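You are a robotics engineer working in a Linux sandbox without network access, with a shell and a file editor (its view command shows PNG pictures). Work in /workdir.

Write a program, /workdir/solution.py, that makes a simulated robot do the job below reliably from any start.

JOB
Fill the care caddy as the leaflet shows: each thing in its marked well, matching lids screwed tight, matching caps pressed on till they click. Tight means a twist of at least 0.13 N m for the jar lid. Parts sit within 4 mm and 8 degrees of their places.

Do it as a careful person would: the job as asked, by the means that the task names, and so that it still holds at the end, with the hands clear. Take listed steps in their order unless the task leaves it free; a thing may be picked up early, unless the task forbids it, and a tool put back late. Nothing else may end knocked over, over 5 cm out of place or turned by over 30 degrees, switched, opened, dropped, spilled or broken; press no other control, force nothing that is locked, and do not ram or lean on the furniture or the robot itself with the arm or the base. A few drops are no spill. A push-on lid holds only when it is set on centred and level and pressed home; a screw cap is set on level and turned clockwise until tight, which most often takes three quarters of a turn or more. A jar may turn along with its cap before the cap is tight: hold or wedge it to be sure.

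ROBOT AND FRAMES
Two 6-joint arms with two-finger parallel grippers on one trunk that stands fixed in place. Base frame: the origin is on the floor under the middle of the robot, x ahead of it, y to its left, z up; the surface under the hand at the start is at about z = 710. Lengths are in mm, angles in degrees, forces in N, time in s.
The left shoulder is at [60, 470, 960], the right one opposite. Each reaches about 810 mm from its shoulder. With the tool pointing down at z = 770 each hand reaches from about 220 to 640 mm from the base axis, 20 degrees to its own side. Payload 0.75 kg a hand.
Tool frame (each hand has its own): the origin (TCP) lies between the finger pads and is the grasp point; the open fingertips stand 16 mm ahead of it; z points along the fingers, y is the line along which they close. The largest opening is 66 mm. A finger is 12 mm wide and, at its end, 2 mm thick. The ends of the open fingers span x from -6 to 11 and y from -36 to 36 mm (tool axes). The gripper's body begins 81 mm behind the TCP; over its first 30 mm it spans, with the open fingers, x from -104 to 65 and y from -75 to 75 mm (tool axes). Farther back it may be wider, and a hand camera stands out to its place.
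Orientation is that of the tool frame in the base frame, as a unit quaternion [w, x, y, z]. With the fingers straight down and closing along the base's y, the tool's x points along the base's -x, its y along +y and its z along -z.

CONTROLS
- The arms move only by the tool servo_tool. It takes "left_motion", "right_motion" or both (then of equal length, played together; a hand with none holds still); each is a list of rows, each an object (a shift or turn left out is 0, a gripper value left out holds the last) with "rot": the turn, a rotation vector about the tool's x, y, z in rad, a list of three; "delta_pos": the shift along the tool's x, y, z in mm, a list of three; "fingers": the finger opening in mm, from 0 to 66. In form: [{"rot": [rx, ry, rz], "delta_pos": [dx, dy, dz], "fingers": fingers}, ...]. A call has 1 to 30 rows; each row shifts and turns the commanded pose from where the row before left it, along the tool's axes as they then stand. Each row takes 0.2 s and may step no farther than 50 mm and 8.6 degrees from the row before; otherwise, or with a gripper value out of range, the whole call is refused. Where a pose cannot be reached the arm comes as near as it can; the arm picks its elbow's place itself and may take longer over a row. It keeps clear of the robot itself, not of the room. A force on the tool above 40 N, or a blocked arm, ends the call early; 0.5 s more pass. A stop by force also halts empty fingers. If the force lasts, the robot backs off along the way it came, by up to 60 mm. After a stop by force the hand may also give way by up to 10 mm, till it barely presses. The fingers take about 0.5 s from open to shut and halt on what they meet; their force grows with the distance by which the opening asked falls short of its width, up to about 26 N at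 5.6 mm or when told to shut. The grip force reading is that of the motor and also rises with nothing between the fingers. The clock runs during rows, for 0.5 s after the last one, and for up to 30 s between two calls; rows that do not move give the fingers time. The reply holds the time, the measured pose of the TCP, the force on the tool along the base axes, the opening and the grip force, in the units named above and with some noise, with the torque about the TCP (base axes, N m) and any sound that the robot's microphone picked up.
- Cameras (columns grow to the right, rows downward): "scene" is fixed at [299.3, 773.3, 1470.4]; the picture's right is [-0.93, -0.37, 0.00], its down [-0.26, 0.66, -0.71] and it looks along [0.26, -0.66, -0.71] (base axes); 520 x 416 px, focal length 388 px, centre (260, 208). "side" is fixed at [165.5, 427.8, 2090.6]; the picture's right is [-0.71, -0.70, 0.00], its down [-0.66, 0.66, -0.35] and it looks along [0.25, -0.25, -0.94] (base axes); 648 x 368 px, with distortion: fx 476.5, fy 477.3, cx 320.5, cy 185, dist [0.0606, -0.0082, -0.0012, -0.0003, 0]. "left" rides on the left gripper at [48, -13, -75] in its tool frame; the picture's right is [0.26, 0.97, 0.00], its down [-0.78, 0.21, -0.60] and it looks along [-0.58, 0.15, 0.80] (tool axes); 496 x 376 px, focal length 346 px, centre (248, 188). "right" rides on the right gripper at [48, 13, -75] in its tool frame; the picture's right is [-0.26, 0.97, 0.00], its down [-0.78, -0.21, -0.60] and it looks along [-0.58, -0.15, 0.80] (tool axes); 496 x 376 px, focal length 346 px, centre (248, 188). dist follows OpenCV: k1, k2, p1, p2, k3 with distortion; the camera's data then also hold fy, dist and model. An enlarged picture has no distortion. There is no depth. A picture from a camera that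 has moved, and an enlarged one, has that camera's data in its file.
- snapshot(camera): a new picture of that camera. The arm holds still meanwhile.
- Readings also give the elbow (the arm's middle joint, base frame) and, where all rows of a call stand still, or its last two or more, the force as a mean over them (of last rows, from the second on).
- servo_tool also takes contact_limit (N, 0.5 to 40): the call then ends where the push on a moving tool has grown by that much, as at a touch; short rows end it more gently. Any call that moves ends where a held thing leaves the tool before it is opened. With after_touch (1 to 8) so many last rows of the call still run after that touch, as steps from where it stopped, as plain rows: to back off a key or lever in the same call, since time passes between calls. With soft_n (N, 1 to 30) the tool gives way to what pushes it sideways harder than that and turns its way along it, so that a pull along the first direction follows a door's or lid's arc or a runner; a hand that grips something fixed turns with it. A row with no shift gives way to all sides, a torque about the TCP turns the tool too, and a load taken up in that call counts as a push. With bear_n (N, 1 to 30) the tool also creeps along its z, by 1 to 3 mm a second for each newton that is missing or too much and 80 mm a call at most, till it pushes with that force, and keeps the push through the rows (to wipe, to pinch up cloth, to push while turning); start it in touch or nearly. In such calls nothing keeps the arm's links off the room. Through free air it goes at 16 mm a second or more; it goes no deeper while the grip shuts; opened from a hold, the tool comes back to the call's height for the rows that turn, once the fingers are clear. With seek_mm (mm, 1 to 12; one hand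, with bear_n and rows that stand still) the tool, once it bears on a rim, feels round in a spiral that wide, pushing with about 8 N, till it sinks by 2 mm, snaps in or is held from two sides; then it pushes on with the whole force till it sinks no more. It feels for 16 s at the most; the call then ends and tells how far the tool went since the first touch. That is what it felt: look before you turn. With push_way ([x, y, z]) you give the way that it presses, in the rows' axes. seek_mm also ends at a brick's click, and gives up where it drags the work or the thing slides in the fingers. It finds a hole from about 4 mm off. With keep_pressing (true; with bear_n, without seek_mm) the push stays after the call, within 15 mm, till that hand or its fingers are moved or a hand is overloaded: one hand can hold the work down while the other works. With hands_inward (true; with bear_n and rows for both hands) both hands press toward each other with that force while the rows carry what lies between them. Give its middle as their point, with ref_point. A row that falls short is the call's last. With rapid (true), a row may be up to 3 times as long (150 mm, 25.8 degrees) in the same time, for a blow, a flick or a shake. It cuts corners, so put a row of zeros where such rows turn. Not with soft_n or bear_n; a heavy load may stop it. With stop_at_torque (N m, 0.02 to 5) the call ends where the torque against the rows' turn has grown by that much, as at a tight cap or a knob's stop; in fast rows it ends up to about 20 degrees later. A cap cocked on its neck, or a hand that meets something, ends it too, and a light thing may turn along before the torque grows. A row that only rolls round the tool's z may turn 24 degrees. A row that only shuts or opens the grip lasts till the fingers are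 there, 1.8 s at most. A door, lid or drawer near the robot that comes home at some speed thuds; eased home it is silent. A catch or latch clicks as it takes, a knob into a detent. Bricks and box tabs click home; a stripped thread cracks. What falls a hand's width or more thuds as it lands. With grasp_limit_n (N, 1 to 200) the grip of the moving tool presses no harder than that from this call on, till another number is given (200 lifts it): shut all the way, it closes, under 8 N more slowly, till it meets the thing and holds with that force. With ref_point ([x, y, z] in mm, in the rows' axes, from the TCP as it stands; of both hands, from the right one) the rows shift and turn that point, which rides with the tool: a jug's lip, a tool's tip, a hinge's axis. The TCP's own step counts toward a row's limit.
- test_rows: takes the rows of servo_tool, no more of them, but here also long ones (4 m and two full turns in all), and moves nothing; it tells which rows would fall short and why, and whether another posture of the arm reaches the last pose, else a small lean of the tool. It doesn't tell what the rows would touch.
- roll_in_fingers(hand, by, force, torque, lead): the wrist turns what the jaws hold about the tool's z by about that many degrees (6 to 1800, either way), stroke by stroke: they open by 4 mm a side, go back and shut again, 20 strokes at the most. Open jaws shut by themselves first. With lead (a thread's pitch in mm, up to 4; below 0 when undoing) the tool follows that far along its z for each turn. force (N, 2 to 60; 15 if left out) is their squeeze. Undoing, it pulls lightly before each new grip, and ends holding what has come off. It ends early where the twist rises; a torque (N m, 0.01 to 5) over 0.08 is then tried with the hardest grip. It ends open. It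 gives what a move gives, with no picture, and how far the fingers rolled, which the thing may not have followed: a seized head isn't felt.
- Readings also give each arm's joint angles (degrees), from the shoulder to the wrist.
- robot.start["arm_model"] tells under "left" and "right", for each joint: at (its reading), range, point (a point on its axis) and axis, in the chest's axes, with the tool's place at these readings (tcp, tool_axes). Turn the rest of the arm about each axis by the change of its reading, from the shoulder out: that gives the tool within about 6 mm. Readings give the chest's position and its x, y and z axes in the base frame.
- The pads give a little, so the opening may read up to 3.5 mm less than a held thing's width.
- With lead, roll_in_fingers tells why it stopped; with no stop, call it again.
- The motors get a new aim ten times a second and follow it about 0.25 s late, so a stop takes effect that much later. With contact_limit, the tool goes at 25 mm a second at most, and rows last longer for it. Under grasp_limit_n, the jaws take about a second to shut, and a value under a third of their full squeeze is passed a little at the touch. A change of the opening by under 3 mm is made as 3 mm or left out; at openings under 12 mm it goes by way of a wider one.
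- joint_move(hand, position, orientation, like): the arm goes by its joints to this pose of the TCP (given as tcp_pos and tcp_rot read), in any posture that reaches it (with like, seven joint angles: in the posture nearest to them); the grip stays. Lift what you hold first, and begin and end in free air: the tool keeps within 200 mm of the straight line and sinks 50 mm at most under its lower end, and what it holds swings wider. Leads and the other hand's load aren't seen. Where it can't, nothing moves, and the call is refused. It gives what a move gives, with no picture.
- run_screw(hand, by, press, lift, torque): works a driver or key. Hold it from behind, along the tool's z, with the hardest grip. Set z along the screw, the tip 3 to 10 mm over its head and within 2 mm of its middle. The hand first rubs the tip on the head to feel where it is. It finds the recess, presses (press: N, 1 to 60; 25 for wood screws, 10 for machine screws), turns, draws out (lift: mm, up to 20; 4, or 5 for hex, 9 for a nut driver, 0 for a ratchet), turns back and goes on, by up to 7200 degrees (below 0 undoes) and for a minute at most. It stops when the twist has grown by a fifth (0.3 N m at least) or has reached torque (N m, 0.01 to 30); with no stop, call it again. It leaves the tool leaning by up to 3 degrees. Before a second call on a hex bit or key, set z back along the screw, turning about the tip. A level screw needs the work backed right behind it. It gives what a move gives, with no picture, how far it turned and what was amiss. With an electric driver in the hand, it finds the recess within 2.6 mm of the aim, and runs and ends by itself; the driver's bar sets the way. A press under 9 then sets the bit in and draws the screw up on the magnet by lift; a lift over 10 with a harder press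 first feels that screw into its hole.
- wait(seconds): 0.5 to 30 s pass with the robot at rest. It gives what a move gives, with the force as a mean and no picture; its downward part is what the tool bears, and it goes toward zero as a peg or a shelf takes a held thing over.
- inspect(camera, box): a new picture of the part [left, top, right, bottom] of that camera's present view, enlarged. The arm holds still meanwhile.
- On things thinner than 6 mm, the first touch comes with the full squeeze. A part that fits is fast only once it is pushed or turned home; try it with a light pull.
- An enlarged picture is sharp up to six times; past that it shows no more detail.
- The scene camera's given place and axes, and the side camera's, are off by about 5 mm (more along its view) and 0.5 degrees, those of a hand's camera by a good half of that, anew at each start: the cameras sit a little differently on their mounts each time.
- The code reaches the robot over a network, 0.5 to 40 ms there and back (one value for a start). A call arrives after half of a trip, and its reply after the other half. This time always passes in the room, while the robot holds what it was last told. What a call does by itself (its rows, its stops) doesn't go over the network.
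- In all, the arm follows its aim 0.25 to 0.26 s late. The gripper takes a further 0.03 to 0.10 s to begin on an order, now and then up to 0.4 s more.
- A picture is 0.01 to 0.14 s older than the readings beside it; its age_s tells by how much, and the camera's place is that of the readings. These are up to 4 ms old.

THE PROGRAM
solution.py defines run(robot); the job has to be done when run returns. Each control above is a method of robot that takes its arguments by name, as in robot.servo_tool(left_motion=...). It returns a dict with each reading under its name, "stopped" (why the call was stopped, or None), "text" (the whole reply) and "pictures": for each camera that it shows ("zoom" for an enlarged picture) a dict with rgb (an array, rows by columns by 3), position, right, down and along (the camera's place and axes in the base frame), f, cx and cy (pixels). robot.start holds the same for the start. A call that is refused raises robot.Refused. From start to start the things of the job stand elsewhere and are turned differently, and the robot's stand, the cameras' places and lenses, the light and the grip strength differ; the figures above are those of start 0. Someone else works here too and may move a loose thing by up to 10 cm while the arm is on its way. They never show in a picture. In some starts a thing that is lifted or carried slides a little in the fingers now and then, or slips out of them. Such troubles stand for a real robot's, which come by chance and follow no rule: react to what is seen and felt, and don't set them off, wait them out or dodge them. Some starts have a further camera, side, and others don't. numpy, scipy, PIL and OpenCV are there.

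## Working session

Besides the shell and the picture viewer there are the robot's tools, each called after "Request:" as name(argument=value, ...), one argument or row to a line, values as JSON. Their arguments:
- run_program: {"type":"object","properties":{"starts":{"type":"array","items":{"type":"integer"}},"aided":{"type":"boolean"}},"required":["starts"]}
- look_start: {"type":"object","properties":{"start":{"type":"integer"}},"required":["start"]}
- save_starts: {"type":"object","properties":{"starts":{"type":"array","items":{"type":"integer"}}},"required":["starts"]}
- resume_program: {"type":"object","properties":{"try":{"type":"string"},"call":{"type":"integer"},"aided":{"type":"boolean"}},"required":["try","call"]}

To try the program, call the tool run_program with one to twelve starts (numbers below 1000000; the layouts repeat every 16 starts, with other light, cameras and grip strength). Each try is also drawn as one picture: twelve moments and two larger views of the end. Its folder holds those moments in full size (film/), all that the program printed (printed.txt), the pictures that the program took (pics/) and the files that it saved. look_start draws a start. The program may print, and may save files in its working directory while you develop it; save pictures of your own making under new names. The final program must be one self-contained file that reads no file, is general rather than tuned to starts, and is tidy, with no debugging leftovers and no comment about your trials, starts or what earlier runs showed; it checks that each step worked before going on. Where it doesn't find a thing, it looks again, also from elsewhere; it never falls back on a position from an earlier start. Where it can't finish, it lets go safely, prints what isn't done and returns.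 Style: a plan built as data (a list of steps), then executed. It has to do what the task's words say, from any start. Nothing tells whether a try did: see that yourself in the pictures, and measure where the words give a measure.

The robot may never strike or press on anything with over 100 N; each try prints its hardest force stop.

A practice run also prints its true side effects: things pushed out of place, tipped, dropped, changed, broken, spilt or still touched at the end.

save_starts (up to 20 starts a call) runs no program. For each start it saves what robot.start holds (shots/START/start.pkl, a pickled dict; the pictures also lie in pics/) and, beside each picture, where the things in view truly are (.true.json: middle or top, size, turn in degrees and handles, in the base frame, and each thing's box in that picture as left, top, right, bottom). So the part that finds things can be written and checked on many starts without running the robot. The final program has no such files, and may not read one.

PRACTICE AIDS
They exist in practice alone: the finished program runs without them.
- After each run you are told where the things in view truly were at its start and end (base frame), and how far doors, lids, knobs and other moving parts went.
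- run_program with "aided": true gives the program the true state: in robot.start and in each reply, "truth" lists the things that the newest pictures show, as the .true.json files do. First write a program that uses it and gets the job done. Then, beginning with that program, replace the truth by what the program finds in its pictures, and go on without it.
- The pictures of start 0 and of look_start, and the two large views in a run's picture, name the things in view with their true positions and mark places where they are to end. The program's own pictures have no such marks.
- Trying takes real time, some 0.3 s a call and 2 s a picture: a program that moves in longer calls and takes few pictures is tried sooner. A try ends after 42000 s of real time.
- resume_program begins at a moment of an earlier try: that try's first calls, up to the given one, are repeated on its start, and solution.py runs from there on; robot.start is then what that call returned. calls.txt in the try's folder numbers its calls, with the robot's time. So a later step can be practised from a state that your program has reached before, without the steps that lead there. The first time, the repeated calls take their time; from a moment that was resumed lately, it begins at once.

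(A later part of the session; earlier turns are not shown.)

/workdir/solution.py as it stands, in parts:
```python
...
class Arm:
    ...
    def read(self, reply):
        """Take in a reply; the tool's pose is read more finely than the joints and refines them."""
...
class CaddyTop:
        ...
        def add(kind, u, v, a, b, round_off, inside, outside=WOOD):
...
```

```bash
cd /workdir; cat dev/hooks.py dev/e9.py dev/build.py dev/st.py dev/ed.py dev/off.py
```

```text
import pickle, time, os
np.set_printoptions(precision=2, suppress=True, linewidth=200, legacy='1.25')
class Spy:
    """counts calls, keeps the last truth"""
    def __init__(s, robot, n=0): s.r=robot; s.start=robot.start; s.Refused=robot.Refused; s.n=n; s.truth=None; s.t=0
    def __getattr__(s, name):
        def call(**kw):
            rep=getattr(s.r,name)(**kw); s.n+=1
            s.t=rep.get('time_s',s.t)
            if rep.get('truth'): s.truth=rep['truth']
            if rep.get('stopped'): log('STOPPED',name,rep['stopped'])
            for l in rep['text'].splitlines():
                if l.startswith('heard'): log('SOUND',l,rep.get('heard'))
            return rep
        return call
SPY=None
def log(*a):
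    with open('log.txt','a') as f: print(f'[{SPY.n if SPY else 0} {SPY.t if SPY else 0:.0f}]',*[round(float(x),2) if isinstance(x,(float,np.floating)) else np.array(x) if isinstance(x,tuple) else x for x in a],file=f)
def trace(tag,arm,target,*a):
    T=arm.tool@arm.grip
    log('  ',tag,'off',(T-target)[:3,3],'rot',np.degrees(rot_vector(T[:3,:3]@target[:3,:3].T)),'F',arm.force,'M',arm.moment,'lag',arm.lag,'w',arm.width,*a)
def draw(world,thing,T,view,tag):
    if SPY is None: return
    _,_,px,_=world.outline(thing,T,view); im=np.ascontiguousarray(view.rgb[...,::-1]).copy()
    for p in px: cv2.circle(im,np.int32(np.round(p)),0,(0,255,255),-1)
    cv2.putText(im,f'{SPY.n} {thing.name} {tag}',(4,14),0,.5,(255,255,255))
    os.makedirs('d',exist_ok=True); cv2.imwrite(f'd/{SPY.n:04d}_{tag}.jpg',im,[1,90])
    pickle.dump(dict(name=thing.name,T=T,tag=tag,side=view.arm.side,q=view.q,width=view.width,rgb=view.rgb,f=view.f,centre=view.centre,state=world.calibration.state,
        given=view.arm.given_mount,cast=view.arm.cast,things={k:t.T for k,t in world.things.items()},mat=world.mat,truth=SPY.truth,grip=view.arm.grip),open(f'd/{SPY.n:04d}_{tag}.pkl','wb'))
def save(job,tag=''):
    c=job.calibration
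    pickle.dump(dict(state=c.state,P=c.P,mat=job.world.mat,things={k:(t.T,t.done) for k,t in job.world.things.items()},
        arms=[(a.cast,a.lag,a.given_mount,a.load and a.load.name,a.grip,a.reply) for a in job.arms]),open(f'state{SPY.n}.pkl','wb'))
    log('SAVE',SPY.n,tag)
def begin(robot,resume=None):
    """resume=(try,call)"""
    global SPY
    SPY=Spy(robot,resume[1] if resume else 0)
    if not resume: return Job(SPY)
    d=pickle.load(open(f'/workdir/runs/{resume[0]}/state{resume[1]}.pkl','rb'))
    SPY.start=pickle.load(open('/workdir/shots/0/start.pkl','rb')); job=Job(SPY)
    job.caddy_lost=False;job.drawn=True;job.calibration.state=d['state'];job.calibration.P=d['P'];job.world.mat=d['mat']
    for k,(T,done) in d['things'].items(): job.world.things[k].T=T;job.world.things[k].done=job.world.things[k].placed=done
    for a,(cast,lag,mount,load,grip,reply) in zip(job.arms,d['arms']):
        a.cast,a.lag,a.given_mount,a.load,a.grip=cast,lag,mount,load and job.world.things[load],grip
        a.read(robot.start if a.side+'_tcp_pos' in robot.start else reply)
    return job
def run(robot):
    job=begin(robot,RESUME)
    if RESUME or job.attempt("taking stock", job.take_stock):
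        job.work(PLAN)
    job.attempt("withdrawing", job.withdraw)
    print("Not done: " + ", ".join(job.undone) if job.undone else "The caddy is filled.")
import glob,sys,shutil
s='\n\n'.join(open(f).read().rstrip('\n')+'\n' for f in sorted(glob.glob('/workdir/src/*.py')))
h=open('/workdir/dev/hooks.py').read()
open('/workdir/dev/sol.py','w').write(s+'\n\n'+h)
if sys.argv[1:]==['final']: open('/workdir/solution.py','w').write(''.join(l for l in s.splitlines(True) if not l.rstrip().endswith('#dbg')))
elif sys.argv[1:]: open('/workdir/solution.py','w').write(s+'\n\n'+h+'\n\n'+(f'RESUME=({sys.argv[2]!r},{sys.argv[3]})' if sys.argv[2:] else 'RESUME=None')+'\n'+open(sys.argv[1]).read())
print(len(s.splitlines()),'lines')
import sys,re,numpy as np
np.set_printoptions(precision=1,suppress=True,linewidth=200)
def nums(s): return np.array([float(x) for x in re.findall(r'-?\d+\.?\d*(?:e-?\d+)?',s)])
for d in sys.argv[1:]:
    print('==',d);name=None
    for l in open(f'{d}/log.txt'):
        head,rest=l.split('] ',1);rest=rest.strip();br=re.findall(r'\[([^\]]*)\]',rest)
        if rest.startswith('hop'): name=rest[4:].split(' lean')[0]+' '+rest.split('lean ')[1].split()[0]
        show=False
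        if rest.startswith('check'):
            sc=float(rest.split('[')[0].split()[-1]);show=sc<0.25 or np.linalg.norm(nums(br[1]))>4 or np.linalg.norm(nums(br[2]))>6
        elif rest.startswith('grip'): show=float(rest.split()[1])<0.2 or np.linalg.norm(nums(br[0]))>2.5
        elif rest.startswith('in place'):
            sc=float(rest.split('[')[0].split()[-1]);show=sc<0.22
        elif rest.startswith('at grasp'): show=np.linalg.norm(nums(br[0]))>3.5
        elif rest.startswith('caddy'): show=rest.split()[1]=='False' or (rest.split()[2]!='0')
        elif rest.startswith('travel'): show=int(rest.split()[-1])<4
        elif rest.startswith('find'): show=float(rest.split(' [')[0].replace(' None','').split()[-1])<0.3
        elif rest.startswith(('stuck','TROUBLE')): show=True
        elif rest.startswith('STOPPED'): show='torque' not in rest
        if show: print(head+']',name,'|',re.sub(r' +',' ',rest.split(' M [')[0])[:130])
def sub(p,a,b,n=1):
    s=open(p).read();assert s.count(a)>=1,(p,a);open(p,'w').write(s.replace(a,b) if n==0 else s.replace(a,b,n))
def between(p,a,b,new):
    s=open(p).read();i=s.index(a);j=s.index(b,i) if b else len(s);open(p,'w').write(s[:i]+new+s[j:])
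G,S,A,V,W,P,L,J=[f'/workdir/src/{n}.py' for n in '1_geometry 2_shapes 3_arm 4_views 5_world 6_plan 7_looking 8_job'.split()]
import sys,pickle,time,json,glob,os
sys.path.insert(0,'/workdir/dev')
from sol import *
from mont import mont
np.set_printoptions(precision=2, suppress=True, linewidth=170)
class Fake:
    def __init__(s,start): s.start=start
def load(n):
    run=f'011_start{n}' if n<8 else f'012_start{n}'
    start,log,state=pickle.load(open(f'/workdir/runs/{run}/log.pkl','rb'))
    r=Fake(start);arms=[Arm(r,'left'),Arm(r,'right')];views=[];cal=Calibration(arms);cal.state=state
    for side,q,w,pic,tag in log:
        a=arms[side=='right'];a.q=q;a.width=w;views.append(View(pic,a));views[-1].tag=tag
    for a in arms: cal.balance([v for v in views if v.arm is a and v.tag=='cal'][1])
    return r,arms,cal,views
def truth(n):
    out={}
    for f in sorted(glob.glob(f'/workdir/shots/{n}/pics/*.true.json')):
        for t in json.load(open(f))['things']:
            out[(t['name'],tuple(t.get('centre',t.get('top'))))]=t
    return list(out.values())
_r=None
def stored(f):
    """world, thing, view, record of a pickled overlay"""
    global _r
    _r=_r or Fake(pickle.load(open('/workdir/shots/0/start.pkl','rb')));arms=[Arm(_r,'left'),Arm(_r,'right')];cal=Calibration(arms)
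    d=pickle.load(open(f,'rb'));cal.state=d['state'];a=arms[d['side']=='right'];a.q=d['q'];a.width=d['width'];a.given_mount=d['given'];a.cast=d['cast'];a.grip=d['grip']
    w=World(cal);w.mat=d['mat']
    for k,T in d['things'].items(): w.things[k].T=T
    return w,w.things[d['name']],View(dict(rgb=d['rgb'],f=d['f'],cx=d['centre'][0]+.5,cy=d['centre'][1]+.5),a),d
```

```bash
cd /workdir; cat > dev/names.py <<'E'
"""undefined globals, unknown attributes, unused definitions"""
import ast,sys,builtins,re,symtable
src=open(sys.argv[1]).read();tree=ast.parse(src)
top=symtable.symtable(src,'x','exec');G={s.get_name() for s in top.get_symbols() if s.is_assigned() or s.is_imported() or s.is_namespace()}
def walk(t):
    for s in t.get_symbols():
        if s.is_global() and s.is_referenced() and s.get_name() not in G and not hasattr(builtins,s.get_name()): print('undefined',s.get_name(),'in',t.get_name())
        if t.get_type()=='function' and s.is_local() and not s.is_referenced() and s.get_name() not in('_','self') and not any(s.get_name() in c.get_identifiers() for c in t.get_children()) and not s.get_name().startswith('.'): print('unused local',s.get_name(),'in',t.get_name())
    for c in t.get_children(): walk(c)
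walk(top)
defs=set();loads=set()
for n in ast.walk(tree):
    if isinstance(n,(ast.FunctionDef,ast.ClassDef)): defs.add(n.name)
    if isinstance(n,ast.Attribute): (defs if isinstance(n.ctx,ast.Store) else loads).add(n.attr)
    if isinstance(n,ast.Name) and isinstance(n.ctx,ast.Load): loads.add(n.id)
for c in ast.walk(tree):
    if isinstance(c,ast.ClassDef):
        for n in c.body:
            if isinstance(n,ast.Assign): defs|={x.id for t in n.targets for x in ast.walk(t) if isinstance(x,ast.Name)}
print('never used:',sorted((defs|G)-loads-{'__init__','run'}))
own={n.attr for n in ast.walk(tree) if isinstance(n,ast.Attribute) and re.match(r'(self|arm|world|thing|view|shape|hop|grasp|lid|cap|job|planner|calibration|other|step|part)$',ast.unparse(n.value).split('.')[-1])}
print('unknown attrs:',sorted(own-defs))
print('longest line',max(map(len,src.splitlines())))
E
python3 dev/build.py final; python3 dev/names.py solution.py; python3 dev/build.py dev/e9.py;  python3 -c "
import sys;sys.path.insert(0,'dev');import sol"
```

```text
2046 lines
unused local corner in _mesh
unused local loop in _mesh
unused local half_length in slab
unused local half_width in slab
unused local corner in slab
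unused local m in paced
unused local width in finger_corners
unused local side in finger_corners
unused local margin in finger_corners
unused local step in box_points
unused local width in hand_points
unused local cloud in best_views
unused local pad in grasps_of
unused local arm in best_stop
unused local grasp in best_stop
unused local T in stroke
unused local grasps in best_stroke
unused local arm in worth
unused local height in travel
unused local back in travel
unused local distances in calibrate
unused local places in hindrance
never used: ['turn_onto', 'wrapped']
unknown attrs: ['_replace', 'action', 'cost', 'grasp', 'opening', 'part', 'spin']
longest line 133
2046 lines
```

Request:
run_program(
  starts=[1,7,9,14],
)

```text
start 1: the program ran to its end; ended at 2152 s after 1612 calls; force stops 0; side effects: none; picture: runs/020_start1/film.png
truly, at the start (base frame, mm): care caddy middle [461.0, -13.0, 730.0], turned 175.0 degrees; cleaner bottle middle [591.0, 291.0, 763.0], turned 68.0 degrees; protector bottle middle [576.0, 141.0, 763.0], turned 39.0 degrees; freshener bottle middle [381.0, 167.0, 763.0], turned -173.0 degrees; paint dauber middle [600.0, -375.0, 755.0], turned -90.0 degrees; paint dauber middle [600.0, -265.0, 755.0], turned -90.0 degrees; paint dauber middle [600.0, -430.0, 755.0], turned -90.0 degrees; paint dauber middle [600.0, -320.0, 755.0], turned -90.0 degrees; soft sneaker brush middle [515.0, 408.0, 723.0], turned -13.0 degrees; medium sneaker brush middle [320.0, 354.0, 723.0], turned 97.0 degrees; stiff sneaker brush middle [354.0, 257.0, 734.0], turned -31.0 degrees; cream jar middle [509.0, -322.0, 738.0], turned -143.0 degrees; cream jar middle [602.0, -209.0, 738.0], turned 83.0 degrees; cream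 jar middle [239.0, -225.0, 732.0], turned -66.0 degrees; suede eraser middle [443.0, -352.0, 735.0], turned 53.0 degrees; spray cap middle [502.0, 300.0, 729.0], turned 58.0 degrees
truly, at the end (base frame, mm): care caddy middle [464.0, -12.0, 730.0], turned 175.0 degrees; cleaner bottle middle [585.0, -94.0, 771.0], turned 14.0 degrees; protector bottle middle [528.0, -89.0, 771.0], turned -81.0 degrees; freshener bottle middle [470.0, -83.0, 771.0], turned -143.0 degrees; paint dauber middle [420.0, -78.0, 763.0], turned -46.0 degrees; paint dauber middle [384.0, -75.0, 763.0], turned -54.0 degrees; paint dauber middle [348.0, -71.0, 763.0], turned -55.0 degrees; paint dauber middle [313.0, -68.0, 763.0], turned -60.0 degrees; soft sneaker brush middle [571.0, -31.0, 744.0], turned 174.0 degrees; medium sneaker brush middle [464.0, -21.0, 744.0], turned 175.0 degrees; stiff sneaker brush middle [358.0, -11.0, 745.0], turned -6.0 degrees; cream jar middle [590.0, 29.0, 746.0], turned -98.0 degrees; cream jar middle [517.0, 35.0, 746.0], turned 172.0 degrees; cream jar middle [443.0, 42.0, 746.0], turned 172.0 degrees; suede eraser middle [357.0, 50.0, 743.0], turned 174.0 degrees; spray cap middle [585.0, -94.0, 811.0], turned -92.0 degrees
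purple jar: the right arm was stopped: stopped in row 4 (right hand): the held thing left the tool; the commanded pose is now the measured one
purple jar: it does not sit in its place
orange cap: the orange cap is not where it was
The caddy is filled.

start 7: the program ran to its end; ended at 1744 s after 1322 calls; force stops 0; side effects: none; picture: runs/020_start7/film.png
truly, at the start (base frame, mm): care caddy middle [514.0, 0.0, 730.0], turned -90.0 degrees; cleaner bottle middle [594.0, 300.0, 763.0], turned -90.0 degrees; protector bottle middle [655.0, -83.0, 757.0], turned 180.0 degrees; freshener bottle middle [594.0, 370.0, 763.0], turned -90.0 degrees; paint dauber middle [600.0, -325.0, 755.0], turned -90.0 degrees; paint dauber middle [602.0, -198.0, 755.0], turned -7.0 degrees; paint dauber middle [511.0, -335.0, 755.0], turned 100.0 degrees; paint dauber middle [611.0, -273.0, 755.0], turned 117.0 degrees; soft sneaker brush middle [412.0, 225.0, 736.0], turned 9.0 degrees; medium sneaker brush middle [447.0, 458.0, 730.0], turned -52.0 degrees; stiff sneaker brush middle [336.0, 338.0, 733.0], turned 37.0 degrees; cream jar middle [520.0, -263.0, 738.0], turned -2.0 degrees; cream jar middle [518.0, -427.0, 736.0], turned -12.0 degrees; cream jar middle [454.0, -219.0, 738.0], turned -114.0 degrees; suede eraser middle [373.0, -372.0, 735.0], turned -141.0 degrees; spray cap middle [527.0, 370.0, 729.0], turned -90.0 degrees
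truly, at the end (base frame, mm): care caddy middle [517.0, 0.0, 730.0], turned -91.0 degrees; cleaner bottle middle [588.0, 128.0, 771.0], turned -114.0 degrees; protector bottle middle [588.0, 69.0, 771.0], turned 63.0 degrees; freshener bottle middle [587.0, 11.0, 771.0], turned -8.0 degrees; paint dauber middle [587.0, -39.0, 763.0], turned -79.0 degrees; paint dauber middle [586.0, -74.0, 763.0], turned 13.0 degrees; paint dauber middle [586.0, -110.0, 763.0], turned 106.0 degrees; paint dauber middle [586.0, -146.0, 763.0], turned 157.0 degrees; soft sneaker brush middle [526.0, 108.0, 744.0], turned -91.0 degrees; medium sneaker brush middle [526.0, 1.0, 744.0], turned 89.0 degrees; stiff sneaker brush middle [526.0, -108.0, 744.0], turned -91.0 degrees; cream jar middle [466.0, 123.0, 746.0], turned 87.0 degrees; cream jar middle [465.0, 49.0, 746.0], turned 176.0 degrees; cream jar middle [464.0, -25.0, 746.0], turned -94.0 degrees; suede eraser middle [464.0, -112.0, 743.0], turned -90.0 degrees; spray cap middle [588.0, 128.0, 811.0], turned -100.0 degrees
yellow lid: the fingers did not get round it
yellow lid: the fingers did not get round it
medium brush: the fingers missed it
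medium brush: the medium brush is not where it was
The caddy is filled.

start 9: the program ran to its end; ended at 1914 s after 1434 calls; force stops 0; side effects: none; picture: runs/020_start9/film.png
truly, at the start (base frame, mm): care caddy middle [495.0, 136.0, 730.0], turned -88.0 degrees; cleaner bottle middle [490.0, 517.0, 763.0], turned 51.0 degrees; protector bottle middle [609.0, 387.0, 763.0], turned 108.0 degrees; freshener bottle middle [521.0, 642.0, 727.0], turned 180.0 degrees; paint dauber middle [600.0, -175.0, 755.0], turned -90.0 degrees; paint dauber middle [600.0, -65.0, 755.0], turned -90.0 degrees; paint dauber middle [600.0, -230.0, 755.0], turned -90.0 degrees; paint dauber middle [625.0, -114.0, 755.0], turned 24.0 degrees; soft sneaker brush middle [437.0, 380.0, 736.0], turned 0.0 degrees; medium sneaker brush middle [382.0, 502.0, 736.0], turned 88.0 degrees; stiff sneaker brush middle [312.0, 416.0, 723.0], turned 59.0 degrees; cream jar middle [534.0, -161.0, 738.0], turned -157.0 degrees; cream jar middle [538.0, -225.0, 738.0], turned -90.0 degrees; cream jar middle [538.0, -75.0, 738.0], turned -90.0 degrees; suede eraser middle [431.0, -164.0, 735.0], turned 58.0 degrees; spray cap middle [556.0, 507.0, 729.0], turned 163.0 degrees
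truly, at the end (base frame, mm): care caddy middle [497.0, 135.0, 730.0], turned -89.0 degrees; cleaner bottle middle [565.0, 264.0, 771.0], turned 17.0 degrees; protector bottle middle [566.0, 206.0, 771.0], turned 160.0 degrees; freshener bottle middle [567.0, 148.0, 771.0], turned 83.0 degrees; paint dauber middle [567.0, 99.0, 763.0], turned -18.0 degrees; paint dauber middle [568.0, 62.0, 763.0], turned -32.0 degrees; paint dauber middle [568.0, 26.0, 763.0], turned -115.0 degrees; paint dauber middle [569.0, -10.0, 763.0], turned 44.0 degrees; soft sneaker brush middle [504.0, 244.0, 744.0], turned -88.0 degrees; medium sneaker brush middle [506.0, 134.0, 744.0], turned -89.0 degrees; stiff sneaker brush middle [508.0, 27.0, 744.0], turned 91.0 degrees; cream jar middle [443.0, 256.0, 746.0], turned -92.0 degrees; cream jar middle [444.0, 182.0, 746.0], turned -2.0 degrees; cream jar middle [445.0, 108.0, 746.0], turned -92.0 degrees; suede eraser middle [447.0, 23.0, 743.0], turned 91.0 degrees; spray cap middle [565.0, 264.0, 811.0], turned 141.0 degrees
purple jar: the right arm was stopped: stopped in row 6 (right hand): the held thing left the tool; the commanded pose is now the measured one
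black dauber: it does not sit in its place
The caddy is filled.

start 14: the program ran to its end; ended at 1614 s after 1256 calls; force stops 0; side effects: none; picture: runs/020_start14/film.png
truly, at the start (base frame, mm): care caddy middle [514.0, 50.0, 730.0], turned -90.0 degrees; cleaner bottle middle [594.0, 350.0, 763.0], turned -90.0 degrees; protector bottle middle [594.0, 280.0, 763.0], turned -90.0 degrees; freshener bottle middle [594.0, 420.0, 763.0], turned -90.0 degrees; paint dauber middle [531.0, -199.0, 755.0], turned 159.0 degrees; paint dauber middle [589.0, -263.0, 755.0], turned -65.0 degrees; paint dauber middle [555.0, -147.0, 755.0], turned -25.0 degrees; paint dauber middle [600.0, -220.0, 755.0], turned -90.0 degrees; soft sneaker brush middle [437.0, 280.0, 736.0], turned 0.0 degrees; medium sneaker brush middle [439.0, 358.0, 736.0], turned 143.0 degrees; stiff sneaker brush middle [332.0, 318.0, 730.0], turned 101.0 degrees; cream jar middle [538.0, -250.0, 738.0], turned -90.0 degrees; cream jar middle [538.0, -325.0, 738.0], turned -90.0 degrees; cream jar middle [319.0, -53.0, 732.0], turned -102.0 degrees; suede eraser middle [358.0, -336.0, 734.0], turned 31.0 degrees; spray cap middle [543.0, 403.0, 729.0], turned -89.0 degrees
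truly, at the end (base frame, mm): care caddy middle [516.0, 50.0, 730.0], turned -90.0 degrees; cleaner bottle middle [587.0, 177.0, 771.0], turned -113.0 degrees; protector bottle middle [587.0, 119.0, 771.0], turned -83.0 degrees; freshener bottle middle [587.0, 61.0, 771.0], turned -150.0 degrees; paint dauber middle [586.0, 12.0, 763.0], turned -15.0 degrees; paint dauber middle [586.0, -24.0, 763.0], turned -67.0 degrees; paint dauber middle [585.0, -61.0, 763.0], turned -24.0 degrees; paint dauber middle [585.0, -97.0, 763.0], turned -78.0 degrees; soft sneaker brush middle [526.0, 157.0, 744.0], turned -91.0 degrees; medium sneaker brush middle [525.0, 50.0, 744.0], turned -90.0 degrees; stiff sneaker brush middle [525.0, -58.0, 744.0], turned 89.0 degrees; cream jar middle [465.0, 172.0, 746.0], turned -3.0 degrees; cream jar middle [464.0, 98.0, 746.0], turned -3.0 degrees; cream jar middle [464.0, 24.0, 746.0], turned -93.0 degrees; suede eraser middle [463.0, -62.0, 743.0], turned -91.0 degrees; spray cap middle [587.0, 177.0, 811.0], turned -134.0 degrees
teal lid: it does not sit in its place
soft brush: the fingers did not get round it
The caddy is filled.
```

```bash
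cd /workdir; rm -rf /tmp/src_020; cp -r src /tmp/src_020; python3 dev/st.py runs/020_start* 2>&1 | cut -c1-190 | head -150
```

```text
== runs/020_start1
[165 267] purple jar right 5.0 | STOPPED servo_tool stopped in row 4 (right hand): the held thing left the tool; the commanded pose is now the measured one
[165 267] purple jar right 5.0 | TROUBLE purple jar the right arm was stopped: stopped in row 4 (right hand): the held thing left the tool; the commanded pose is n
[264 394] purple jar left 50.08 | TROUBLE purple jar it does not sit in its place
[929 1326] soft brush left -40.04 | grip 0.19 foot [0.02 0.01 0.14] turn [0.03 0.05 0.2 ] w 38.9
[1004 1432] medium brush left -40.0 | check medium brush 0.45 [0.54 0.75] [-2.14 -3.67 -0.49] [0.04 0.02 5.83]
[1484 1997] orange cap left 45.0 | check orange cap 0.01 [0.03 0. ] [-1.02 -2.74 0.64] [-0. -0. -0.01]
[1484 1997] orange cap left 45.0 | TROUBLE orange cap the orange cap is not where it was
== runs/020_start14
[465 663] teal lid right -35.0 | TROUBLE teal lid it does not sit in its place
[685 1001] soft brush left 0.0 | at grasp [-4.81 2.12 -3.81] -3.9
[688 1005] soft brush left 0.0 | TROUBLE soft brush the fingers did not get round it
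[799 1135] stiff brush right 19.99 | grip 0.68 foot [ 0.05 -0.82 7.76] turn [ 0.36 -2.18 -0.81] w 25.7
[870 1214] white dauber right -40.03 | grip 0.49 foot [1.46 0.3 3.18] turn [-0.18 2.6 -0.16] w 21.1
[1121 1474] green cap left 10.0 | stuck off [-0.11 0.23 8.26] rot [-0.38 -0.45 -0.16] F [10.9 -5.2 10.7]
== runs/020_start7
[135 194] None | find stiff brush 0.25 [330.12 337.21 733.02] [ 0.07 -0.06 1. ]
[335 490] purple lid left 0.0 | at grasp [-0.55 2.07 -3.26] -3.5
[520 791] teal lid right -11.5 | at grasp [ 1.61 -0.26 4.13] 1.0
[547 828] yellow lid right 5.0 | grip 0.64 foot [ 0.2 -0.23 4.61] turn [0.16 0.1 0. ] w 35.9
[572 865] yellow lid right 5.0 | at grasp [-1.35 -1.27 -5.07] -5.6
[635 965] yellow lid right 5.0 | at grasp [-2.11 -1.49 -5.1 ] -4.6
[638 969] yellow lid right 5.0 | TROUBLE yellow lid the fingers did not get round it
[653 984] yellow lid right 5.0 | at grasp [-1.15 -1.14 -7.03] -4.3
[656 988] yellow lid right 5.0 | TROUBLE yellow lid the fingers did not get round it
[746 1098] medium brush left 30.0 | TROUBLE medium brush the fingers missed it
[754 1113] medium brush left -30.09 | check medium brush 0.0 [0.01 0.09] [-0.27 -0.64 -0.03] [-0. 0. 0.25]
[754 1113] medium brush left -30.09 | TROUBLE medium brush the medium brush is not where it was
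[1250 1669] pink cap left 35.0 | stuck off [ 1.76 -0.55 8.77] rot [-0.45 -0.6 0.17] F [ 2.6 -2.6 8.1]
== runs/020_start9
[180 281] purple jar right 5.02 | STOPPED servo_tool stopped in row 6 (right hand): the held thing left the tool; the commanded pose is now the measured one
[180 281] purple jar right 5.02 | TROUBLE purple jar the right arm was stopped: stopped in row 6 (right hand): the held thing left the tool; the commanded pose is n
[194 299] purple jar right 5.0 | check purple jar 0.66 [0.76 0.79] [-50.99 45.25 -0.23] [ 0. 0.02 25.82]
[273 394] teal jar right 10.03 | grip 0.61 foot [-1.11 0.12 4.31] turn [-0.37 -3.59 -0.23] w 39.2
[560 812] teal lid left 0.0 | at grasp [-2.83 1.84 -3.32] -0.9
[784 1129] stiff brush left -40.01 | check stiff brush 0.42 [0.46 0.88] [-36.12 17.64 -0.11] [ -0.09 0.06 179.59]
[814 1175] stiff brush left 45.0 | check stiff brush 0.41 [0.49 0.75] [36.02 17. 0.2 ] [ 0. 0.03 177.77]
[1016 1437] black dauber right 54.97 | TROUBLE black dauber it does not sit in its place
[1204 1664] freshener bottle left -5.06 | grip 0.48 foot [-1.38 0.48 2.36] turn [-0.03 0.09 0.59] w 31.7
```

View /workdir/runs/020_start1/film.png

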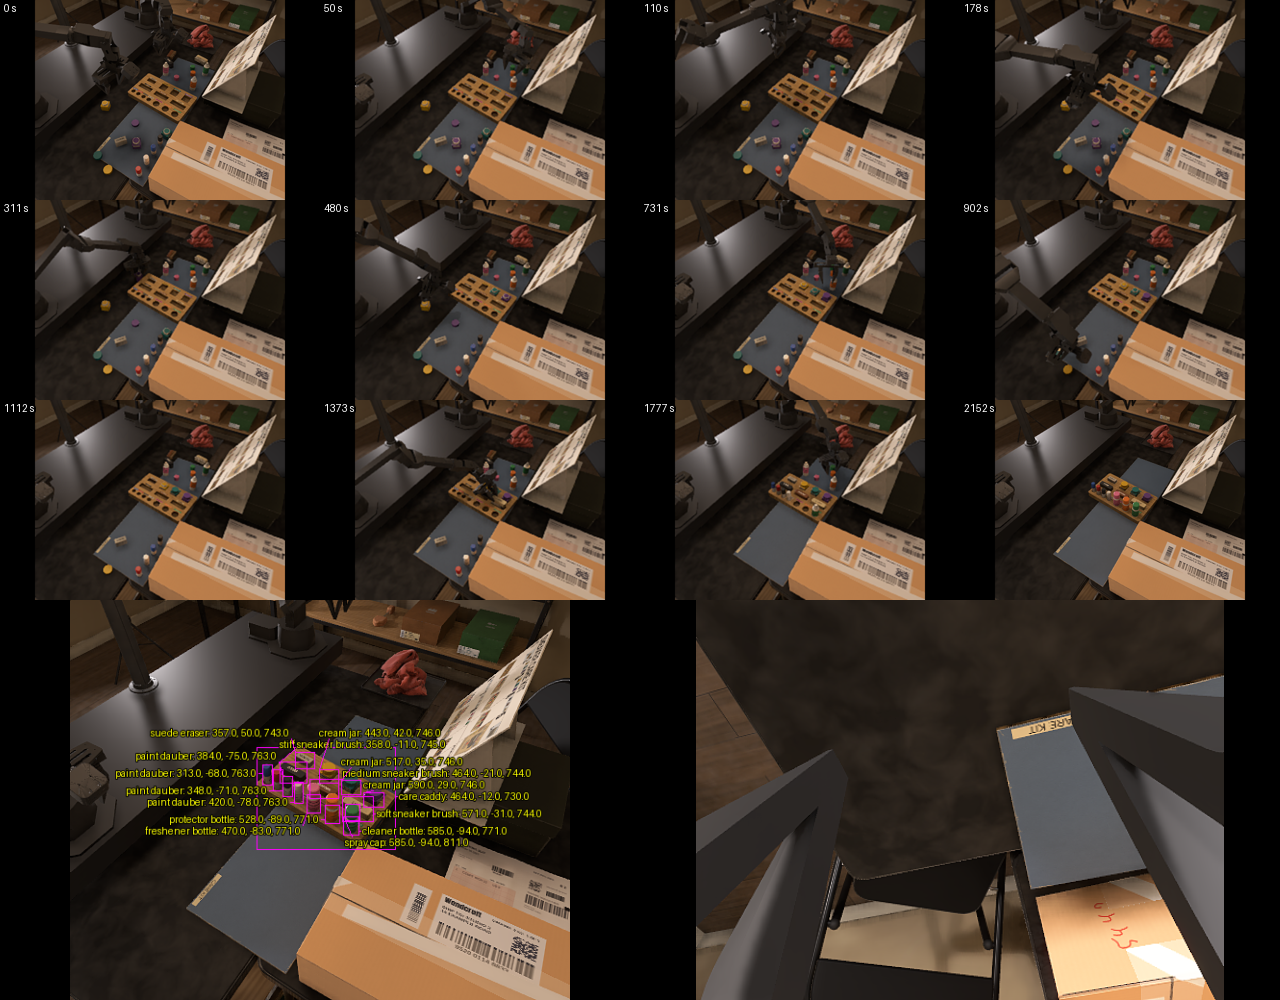

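```bash
cd /workdir; awk -F'[][ ]' '$2>=130 && $2<=285' runs/020_start1/log.txt | grep -v ' sink \| in \[' | cut -c1-170 | sed 's/  */ /g' | tail -90
```

```text
[135 190] find purple jar 0.55 [ 504.72 -327.11 738.32] [0. 0. 1.]
[135 190] find teal jar 0.53 [ 598.61 -214.36 738.38] [-0. -0. 1.]
[135 190] find yellow jar 0.5 [ 235.84 -228.65 733.28] [-0. -0. 1.]
[135 190] find purple lid 0.59 [ 432.22 -235.26 722.98] [ 0. -0. 1.]
[135 190] find teal lid 0.7 [ 388.17 -459.15 722.89] [-0. -0. 1.]
[135 190] find yellow lid 0.82 [ 465.23 -483.69 716.97] [-0. -0. 1.]
[135 190] find green cap 0.6 [501.6 296.37 728.69] [ 0. -0. 1.]
[135 190] find orange cap 0.61 [526.85 245.62 728.55] [-0. -0. 1.]
[135 190] find pink cap 0.71 [458.01 158.44 728.75] [-0. -0. 1.]
[135 190] find red dauber 0.6 [ 593.88 -435.4 754.72] [0. 0. 1.]
[135 190] find blue dauber 0.56 [ 595.84 -325.52 755.12] [-0. -0. 1.]
[135 190] find medium brush 0.57 [320.7 350.66 723.18] [-0. 1. -0.]
[135 190] find soft brush 0.58 [514.38 404.1 722.99] [ 0. 1. -0.]
[135 190] find suede eraser 0.49 [ 437.89 -356.29 734.75] [ 0. -0. 1.]
[135 190] find white dauber 0.47 [ 595.14 -380.46 755. ] [-0. 0. 1.]
[135 190] find stiff brush 0.31 [354.03 254.38 734.03] [-0.12 -0.08 0.99]
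[135 190] find black dauber 0.35 [ 596.2 -270.7 754.95] [-0. 0. 1.]
[135 190] travel right 0 0 11
[136 218] travel left 0 0 11
[144 230] drawn [-33.54 4.55 -1.43] [ 10.9 -14.3 -5. ] [458.84 -17.43 174.97]
[145 232] travel left 0 0 11
[148 236] caddy True 0 [1017. 902. 0.09] [457.56 -16.87 174.94]
[148 236] SAVE 148 purple jar
[148 236] hop purple jar right lean 5.0 open 60.0 [256. 40. 710.] 21.28
[148 236] travel left 0 0 11
[149 249] travel right 0 0 11
[152 254] caddy None 0 [0 0] [457.56 -16.87 174.94]
[152 254] check purple jar 0.58 [0.7 0.75] [-0.72 0.43 -0.87] [-0. -0.02 0.59]
[159 260] at grasp [-1.03 0.9 1.02] 3.2
[161 262] closed 39.2 40 25.9 [0.11 0.61 1.13]
[163 263] grip 0.54 foot [-0.91 -0.23 0.37] turn [-0.01 0. 0. ] w 39.2
[164 265] travel right 810 0 11
[165 267] STOPPED servo_tool stopped in row 4 (right hand): the held thing left the tool; the commanded pose is now the measured one
[165 267] TROUBLE purple jar the right arm was stopped: stopped in row 4 (right hand): the held thing left the tool; the commanded pose is now the measured one
[170 273] travel right 0 0 11
[173 277] caddy True 0 [70. 65. 4.53] [457. -17.44 174.9 ]
[173 277] travel right 0 0 11
[176 281] caddy True 0 [370. 328. 0.78] [456.84 -17.51 174.89]
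[176 281] find purple jar 0.56 [ 517.13 -331.4 738.53] [ 0. -0. 1.]
[176 281] hop purple jar right lean 5.01 open 60.0 [256. 48. 710.] 21.34
[176 281] travel right 0 0 11
[179 286] caddy None 0 [0 0] [456.84 -17.51 174.89]
[179 286] check purple jar 0.56 [0.69 0.71] [-0.4 -0.1 -0.94] [ 0.01 0.06 -1.96]
[185 292] at grasp [0.83 0.26 0.26] 2.3
[187 294] closed 39.2 40 26.3 [0.54 0.27 0.03]
[189 295] grip 0.55 foot [-0.55 -0.03 0.73] turn [-0.14 -0.01 0.02] w 39.2
[190 297] travel right 810 0 11
[193 304] held [0.8 0.66 0.67 0.67]
[193 304] grip 0.66 foot [ 0.08 -0.02 -0.05] turn [ 0.02 0.04 -0.05] w 39.2
[193 304] caddy None 0 [0 0] [456.84 -17.51 174.89]
[199 309] set down off [0.48 0.42 0.44] rot [ 0.36 -0.03 -0.05] F [ -7.3 -14.4 9.5] M [-0.27 -0.13 -0.07] lag [-0.02 2.14 -1.12 -0.32 0.53 0.18] w 39.2
[204 315] caddy True 0 [45. 45. 1.06] [456.62 -17.18 174.86]
[204 315] check purple jar 0.67 [0.81 0.74] [-0.01 -0.08 0.37] [0.05 0.07 0.04]
[204 315] hop purple jar left lean -10.09 open 60.0 [332. 448. 710.] 15.35
[204 315] travel right 0 0 11
[205 323] travel left 0 0 11
[208 328] caddy True 0 [297. 277. 3.74] [456.35 -17.45 174.88]
[208 328] check purple jar 0.7 [0.8 0.81] [-0.65 -0.36 0.27] [-0.04 -0.03 -0.24]
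[213 333] at grasp [ 0.26 -0.92 0.46] 3.1
[215 335] closed 39.4 40 26.3 [-0.68 -0.93 0.1 ]
[217 336] grip 0.68 foot [ 0.41 -0.04 0.03] turn [0.32 0.01 0.19] w 39.4
[218 338] travel left 810 48 11
[221 344] held [0.89 0.74 0.54 0.54]
[221 344] grip 0.74 foot [0.08 0.01 0. ] turn [-0.03 0.08 0.01] w 39.4
[221 344] caddy None 0 [0 0] [456.35 -17.45 174.88]
[226 349] set down off [-2.97 0.17 -1.05] rot [ 0.15 0.14 -0.12] F [-5.3 1.4 8.9] M [ 0.24 -0.03 0.11] lag [-0.06 1.07 -0.14 0.42 -0.22 -0.43] w 39.4
[231 354] caddy None 0 [0 0] [456.35 -17.45 174.88]
[231 354] check purple jar 0.74 [0.83 0.84] [-0.02 -0.07 -0.56] [ 0.11 -0.03 -0.74]
[231 354] hop purple jar left lean 50.08 open 60.0 None 9.84
[231 354] travel left 0 0 11
[234 362] caddy None 0 [0 0] [456.35 -17.45 174.88]
[234 362] check purple jar 0.35 [0.55 0.45] [-0.44 -0.12 0.03] [-0.05 0.06 0.28]
[239 367] at grasp [-0.17 -0.24 0.17] 3.7
[241 369] closed 39.4 40 26.1 [-0.37 0.05 -0.05]
[243 370] grip 0.32 foot [-0.09 0.39 0.32] turn [-0.22 -0.02 0.22] w 39.4
[244 372] travel left 900 0 11
[248 380] held [0.42 0.35 0.37 0.36]
[248 380] grip 0.35 foot [ 1.24 -0.04 -0.71] turn [ 0.07 2.12 -0.22] w 39.4
[248 380] caddy True 0 [42. 38. 1.24] [456.09 -17.67 174.84]
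[259 388] lowered off [ 0.81 -1.05 -0.38] rot [-0.51 -0.46 0.06] F [-2.1 1.2 6.7] M [ 0.13 0.32 -0.03] lag [ 0. 0.9 0.87 -0.66 -0.55 1.02] w 39.4
[264 394] caddy True 0 [262. 254. 0.77] [456.94 -17.98 174.79]
[264 394] in place purple jar 0.3 [0.55 0.3 ] [ 0.67 -0.7 -0.19] 0.59
[264 394] TROUBLE purple jar it does not sit in its place
[268 399] travel left 0 0 11
[271 404] caddy True 0 [769. 632. 1.61] [457.29 -17.8 174.82]
[271 404] travel left 0 0 11
[274 408] caddy True 0 [717. 611. 1.13] [457.38 -17.68 174.82]
[274 408] in place purple jar 0.59 [0.76 0.67] [-0.14 0.15 -0.17] 1.1
[274 408] travel left 0 0 11
[285 418] press [ 0.13 -1.11 0.14] [-1. 0.6 9.8] False
```

```bash
cd /workdir; for s in 1 7 9 14; do echo == $s; grep -h 'turned\|SAVE.*lid\|SAVE.*soft' runs/020_start$s/log.txt | sed 's/  */ /g; s/ F .*//; s/M \[[^ ]* [^ ]* /M/' | cut -c1-130; done
```

```text
== 1
[359 513] SAVE 359 purple lid
[387 562] turned 5.28 of 30 M0.14]
[404 591] turned 45.19 of 45 M-0.12 0.14]
[420 613] turned 44.9 of 45 M0.14]
[436 636] turned 45.1 of 45 M-0.07 0.15]
[452 658] turned 45.2 of 45 M0.1 ]
[468 680] turned 45.11 of 45 M-0.13 0.1 ]
[484 702] turned 45.03 of 45 M-0.13 0.11]
[500 727] turned 44.95 of 45 M-0.11 0.14]
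[516 748] turned 45.12 of 45 M-0.12 0.14]
[532 770] turned 45.11 of 45 M-0.07 0.11]
[548 792] turned 45.16 of 45 M0.11]
[564 817] turned 45.01 of 45 M0.07]
[580 842] turned 44.88 of 45 M0.26]
[606 868] turned 22.76 of 45 TIGHT [0.39 0.49 0.48 0.38 0.38 0.32 0.28 0.28 0.41 0.61]
[624 887] turned 3.22 of 45 TIGHT [0.19 0.58]
[629 892] SAVE 629 teal lid
[655 928] turned 19.98 of 30 M0.14]
[673 958] turned 100.04 of 100 M-0.04 0.13]
[690 983] turned 100.46 of 100 M-0.11 0.12]
[708 1008] turned 99.95 of 100 M0.13]
[724 1031] turned 99.87 of 100 M0.15]
[741 1056] turned 99.91 of 100 M-0.05 0.19]
[759 1079] turned 26.15 of 100 TIGHT [0.31 0.85]
[778 1100] turned 32.36 of 100 TIGHT [0.16 0.13 0.51]
[783 1106] SAVE 783 yellow lid
[813 1148] turned 69.96 of 70 M0.18]
[831 1185] turned 245.04 of 245 M0.13]
[852 1225] turned 230.08 of 245 TIGHT [0.29 0.79]
[880 1257] turned 17.68 of 245 TIGHT [0.2 0.33 0.42 0.39 0.26 0.28 0.28 0.39 0.43 0.5 0.55]
[885 1262] SAVE 885 soft brush
== 7
[296 434] SAVE 296 purple lid
[352 516] turned 209.52 of 240 M-0.04 0.16]
[370 556] turned 239.53 of 240 M0.23]
[393 592] turned 99.99 of 240 TIGHT [0.19 0.15 0.25 0.58]
[411 614] turned 3.33 of 240 TIGHT [0.25 0.59]
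[416 620] SAVE 416 teal lid
[443 661] turned 30.13 of 30 M0.16]
[462 700] turned 244.84 of 245 M0.16]
[480 739] turned 240.05 of 240 M0.21]
[504 774] turned 38.25 of 245 TIGHT [0.27 0.44 0.4 0.34 0.46 0.52]
[525 796] turned 9.12 of 245 TIGHT [0.14 0.6 ]
[530 802] SAVE 530 yellow lid
[556 844] turned 139.99 of 140 M0.12]
[582 882] turned 143.76 of 150 TIGHT [0.25 0.29 0.41 0.33 0.47 0.46 0.63]
[599 914] turned 139.75 of 140 M-0.12 0.16]
[619 945] turned 131.02 of 150 TIGHT [0.22 0.36 0.67]
[674 1007] turned 7.14 of 140 TIGHT [0.2 0.26 0.54]
[694 1028] turned 7.11 of 150 TIGHT [0.52]
[699 1034] SAVE 699 soft brush
== 9
[381 519] SAVE 381 purple lid
[407 563] turned 244.16 of 245 M0.27]
[425 601] turned 239.12 of 240 M0.17]
[446 634] turned 65.52 of 240 TIGHT [0.25 0.21 0.43 0.81]
[465 655] turned 3.66 of 240 TIGHT [0.13 0.44 0.75]
[470 660] SAVE 470 teal lid
[524 748] turned 239.83 of 240 M0.09]
[543 788] turned 239.59 of 240 M-0.04 0.11]
[566 823] turned 67.95 of 240 TIGHT [0.2 0.27 0.56]
[586 844] turned 7.1 of 240 TIGHT [0.18 0.14 0.59]
[591 849] SAVE 591 yellow lid
[644 934] turned 244.9 of 245 M0.18]
[662 972] turned 244.24 of 245 M0.13]
[686 1008] turned 62.39 of 245 TIGHT [0.1 0.26 0.36 0.57]
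[707 1030] turned 7.8 of 245 TIGHT [0.12 0.15 0.43 0.79]
[712 1035] SAVE 712 soft brush
== 14
[310 427] SAVE 310 purple lid
[366 518] turned 244.17 of 245 M0.17]
[384 556] turned 244.34 of 245 M0.16]
[403 588] turned 57.86 of 245 TIGHT [0.24 0.53]
[427 612] turned 12.04 of 245 TIGHT [0.12 0.37 0.27 0.33 0.45 0.47 0.6 ]
[432 617] SAVE 432 teal lid
[460 658] turned 25.0 of 30 M0.15]
[491 715] turned 239.56 of 240 M0.18]
[509 754] turned 239.6 of 240 M0.1 ]
[528 785] turned 40.46 of 240 TIGHT [0.34 0.84]
[547 805] turned 6.51 of 240 TIGHT [0.18 0.44 0.75]
[552 810] SAVE 552 yellow lid
[581 847] turned 69.8 of 70 M0.13]
[598 880] turned 144.69 of 145 M0.12]
[614 909] turned 145.03 of 145 M0.17]
[630 936] turned 144.9 of 145 M0.2 ]
[649 963] turned 42.43 of 145 TIGHT [0.25 0.56]
[669 984] turned 2.57 of 145 TIGHT [0.25 0.68]
[674 989] SAVE 674 soft brush
```

```bash
cd /workdir; grep -h SOUND runs/020_start*/log.txt | cut -d']' -f2- | sort | uniq -c; awk -F'[][ ]' '$2>=556 && $2<=675' runs/020_start7/log.txt | cut -c1-170 | sed 's/  */ /g' | tail -90
```

```text
     12  SOUND heard: snap snap
[556 844] turned 139.99 of 140 M [-0.52 0.37 0.12] F [ 9.8 11.6 8.9] off [-0.08 -0.04 -1.47] 35.9
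[561 850] caddy True 0 [452. 432. 0.53] [510.48 1.09 -90.35]
[561 850] in place yellow lid 0.61 [0.65 0.92] [0.04 0.56 3.93] 0.45
[561 850] stroke right 10.0 150
[561 850] travel right 0 0 11
[564 857] caddy True 0 [398. 376. 0.33] [510.4 0.98 -90.35]
[566 860] in [ 0.69 -0.12 -0.25] 4.1
[567 861] in [-1.9 -2.22 -5.34] 1.0
[568 862] in [ 0.15 -0.3 -0.64] 2.3
[569 862] in [1.61 1.32 1.52] 1.7
[570 863] in [-0.4 -0.72 -6.09] -1.4
[571 864] in [-2.39 -2.13 -5.3 ] -2.4
[572 865] in [-1.35 -1.27 -5.07] -5.6
[572 865] at grasp [-1.35 -1.27 -5.07] -5.6
[574 867] closed 36.2 38 32.9 [-0.68 -1.07 -3.12]
[575 877] STOPPED servo_tool stopped in row 27 (right hand): the torque grew by the amount asked; the commanded pose is now the measured one
[575 877] stiff at 134.63
[582 882] turned 143.76 of 150 TIGHT [0.25 0.29 0.41 0.33 0.47 0.46 0.63] F [-3.4 -5.6 5. ] off [-0.2 -1.96 -1.1 ] 35.9
[587 888] caddy True 0 [465. 429. 0.64] [510. 0.85 -90.4 ]
[587 888] in place yellow lid 0.57 [0.61 0.92] [-0.81 -0.4 2.39] 0.25
[587 888] stroke right 5.0 140
[587 888] travel right 0 0 11
[590 896] caddy True 0 [367. 354. 0.41] [510.12 0.83 -90.42]
[592 899] in [ 0.28 0.59 -0.17] 3.3
[593 899] in [-0. -0.08 0.42] 3.3
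[594 900] in [-1.54 -1.58 -2.39] 2.5
[595 901] in [-2.13 -1.55 -2.82] 2.6
[596 902] in [-0.35 0.72 -0.14] 1.9
[596 902] at grasp [-0.35 0.72 -0.14] 1.9
[598 905] closed 37.0 38 33.1 [-0.52 1.04 -0.05]
[599 914] turned 139.75 of 140 M [ 0.23 -0.12 0.16] F [-10.9 -16. 2. ] off [-0.9 -0.61 -1.32] 37.0
[604 919] caddy True 0 [455. 437. 1.09] [510.26 0.87 -90.43]
[604 919] in place yellow lid 0.55 [0.58 0.92] [-0.8 -0.76 1.64] 0.44
[604 919] stroke right 10.0 150
[604 919] travel right 0 0 11
[607 927] caddy True 0 [378. 358. 0.26] [510.19 0.85 -90.45]
[609 930] in [-0.13 0.43 0.74] 2.0
[610 931] in [ 0.45 0.01 -0.25] 1.7
[611 932] in [-0.5 -1.06 -2.57] 0.9
[612 933] in [-1.65 -1.64 -1.57] 1.7
[613 933] in [-0.75 0.16 0.62] 2.7
[613 933] at grasp [-0.75 0.16 0.62] 2.7
[615 936] closed 36.7 38 32.7 [0.39 1.12 0.4 ]
[616 942] STOPPED servo_tool stopped in row 27 (right hand): the torque grew by the amount asked; the commanded pose is now the measured one
[616 942] stiff at 128.28
[619 945] turned 131.02 of 150 TIGHT [0.22 0.36 0.67] F [-2.5 -2.1 4.2] off [-2.79 0.85 -0.77] 36.2
[624 950] caddy True 0 [478. 444. 0.11] [510.07 0.67 -90.48]
[624 950] in place yellow lid 0.52 [0.55 0.91] [-0.54 0.3 1.3 ] 0.28
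[624 950] stroke right 5.0 140
[624 950] travel right 0 0 11
[627 957] caddy True 0 [363. 353. 0.27] [510.13 0.73 -90.47]
[629 960] in [ 1.08 -0.33 0.92] 4.3
[630 961] in [-0.23 0.44 0.2 ] 2.3
[631 962] in [-1.46 -0.86 -3.36] 1.6
[632 962] in [-2.14 -1.83 -2.95] 2.2
[633 963] in [ 0.63 1.29 -2.88] -0.6
[634 964] in [-0.7 -0.51 -6.26] -2.4
[635 965] in [-2.11 -1.49 -5.1 ] -4.6
[635 965] at grasp [-2.11 -1.49 -5.1 ] -4.6
[638 969] TROUBLE yellow lid the fingers did not get round it
[642 974] stroke right 5.0 140
[642 974] travel right 0 0 11
[645 976] caddy True 0 [386. 365. 0.15] [510.13 0.72 -90.47]
[647 979] in [-2.71 -2.87 -4.6 ] 2.1
[648 980] in [ 0.15 1.99 -0.01] 2.3
[649 981] in [ 0.5 1.66 -1.53] 0.6
[650 982] in [-1.41 -0.58 -6.12] -2.1
[651 982] in [-2.48 -1.79 -5.29] -4.0
[652 984] in [1.53 1.74 8.32] -0.6
[653 984] in [-1.15 -1.14 -7.03] -4.3
[653 984] at grasp [-1.15 -1.14 -7.03] -4.3
[656 988] TROUBLE yellow lid the fingers did not get round it
[660 993] stroke right 5.0 140
[660 993] travel right 0 0 11
[663 996] caddy True 0 [357. 334. 0.65] [510.18 0.76 -90.47]
[665 999] in [-0.1 -0.84 -2.82] 1.9
[666 1000] in [-1.18 -2.15 -2.67] 2.1
[667 1000] in [-0.02 0.16 -0.25] 1.0
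[668 1001] in [0.18 0.21 1.72] 2.9
[668 1001] at grasp [0.18 0.21 1.72] 2.9
[670 1004] closed 35.9 38 32.9 [0.94 1.37 0.92]
[671 1005] STOPPED servo_tool stopped in row 4 (right hand): the torque grew by the amount asked; the commanded pose is now the measured one
[671 1005] stiff at 4.01
[674 1007] turned 7.14 of 140 TIGHT [0.2 0.26 0.54] F [-11.3 -13.8 -2.2] off [-0.74 -1.13 0.05] 36.2
```

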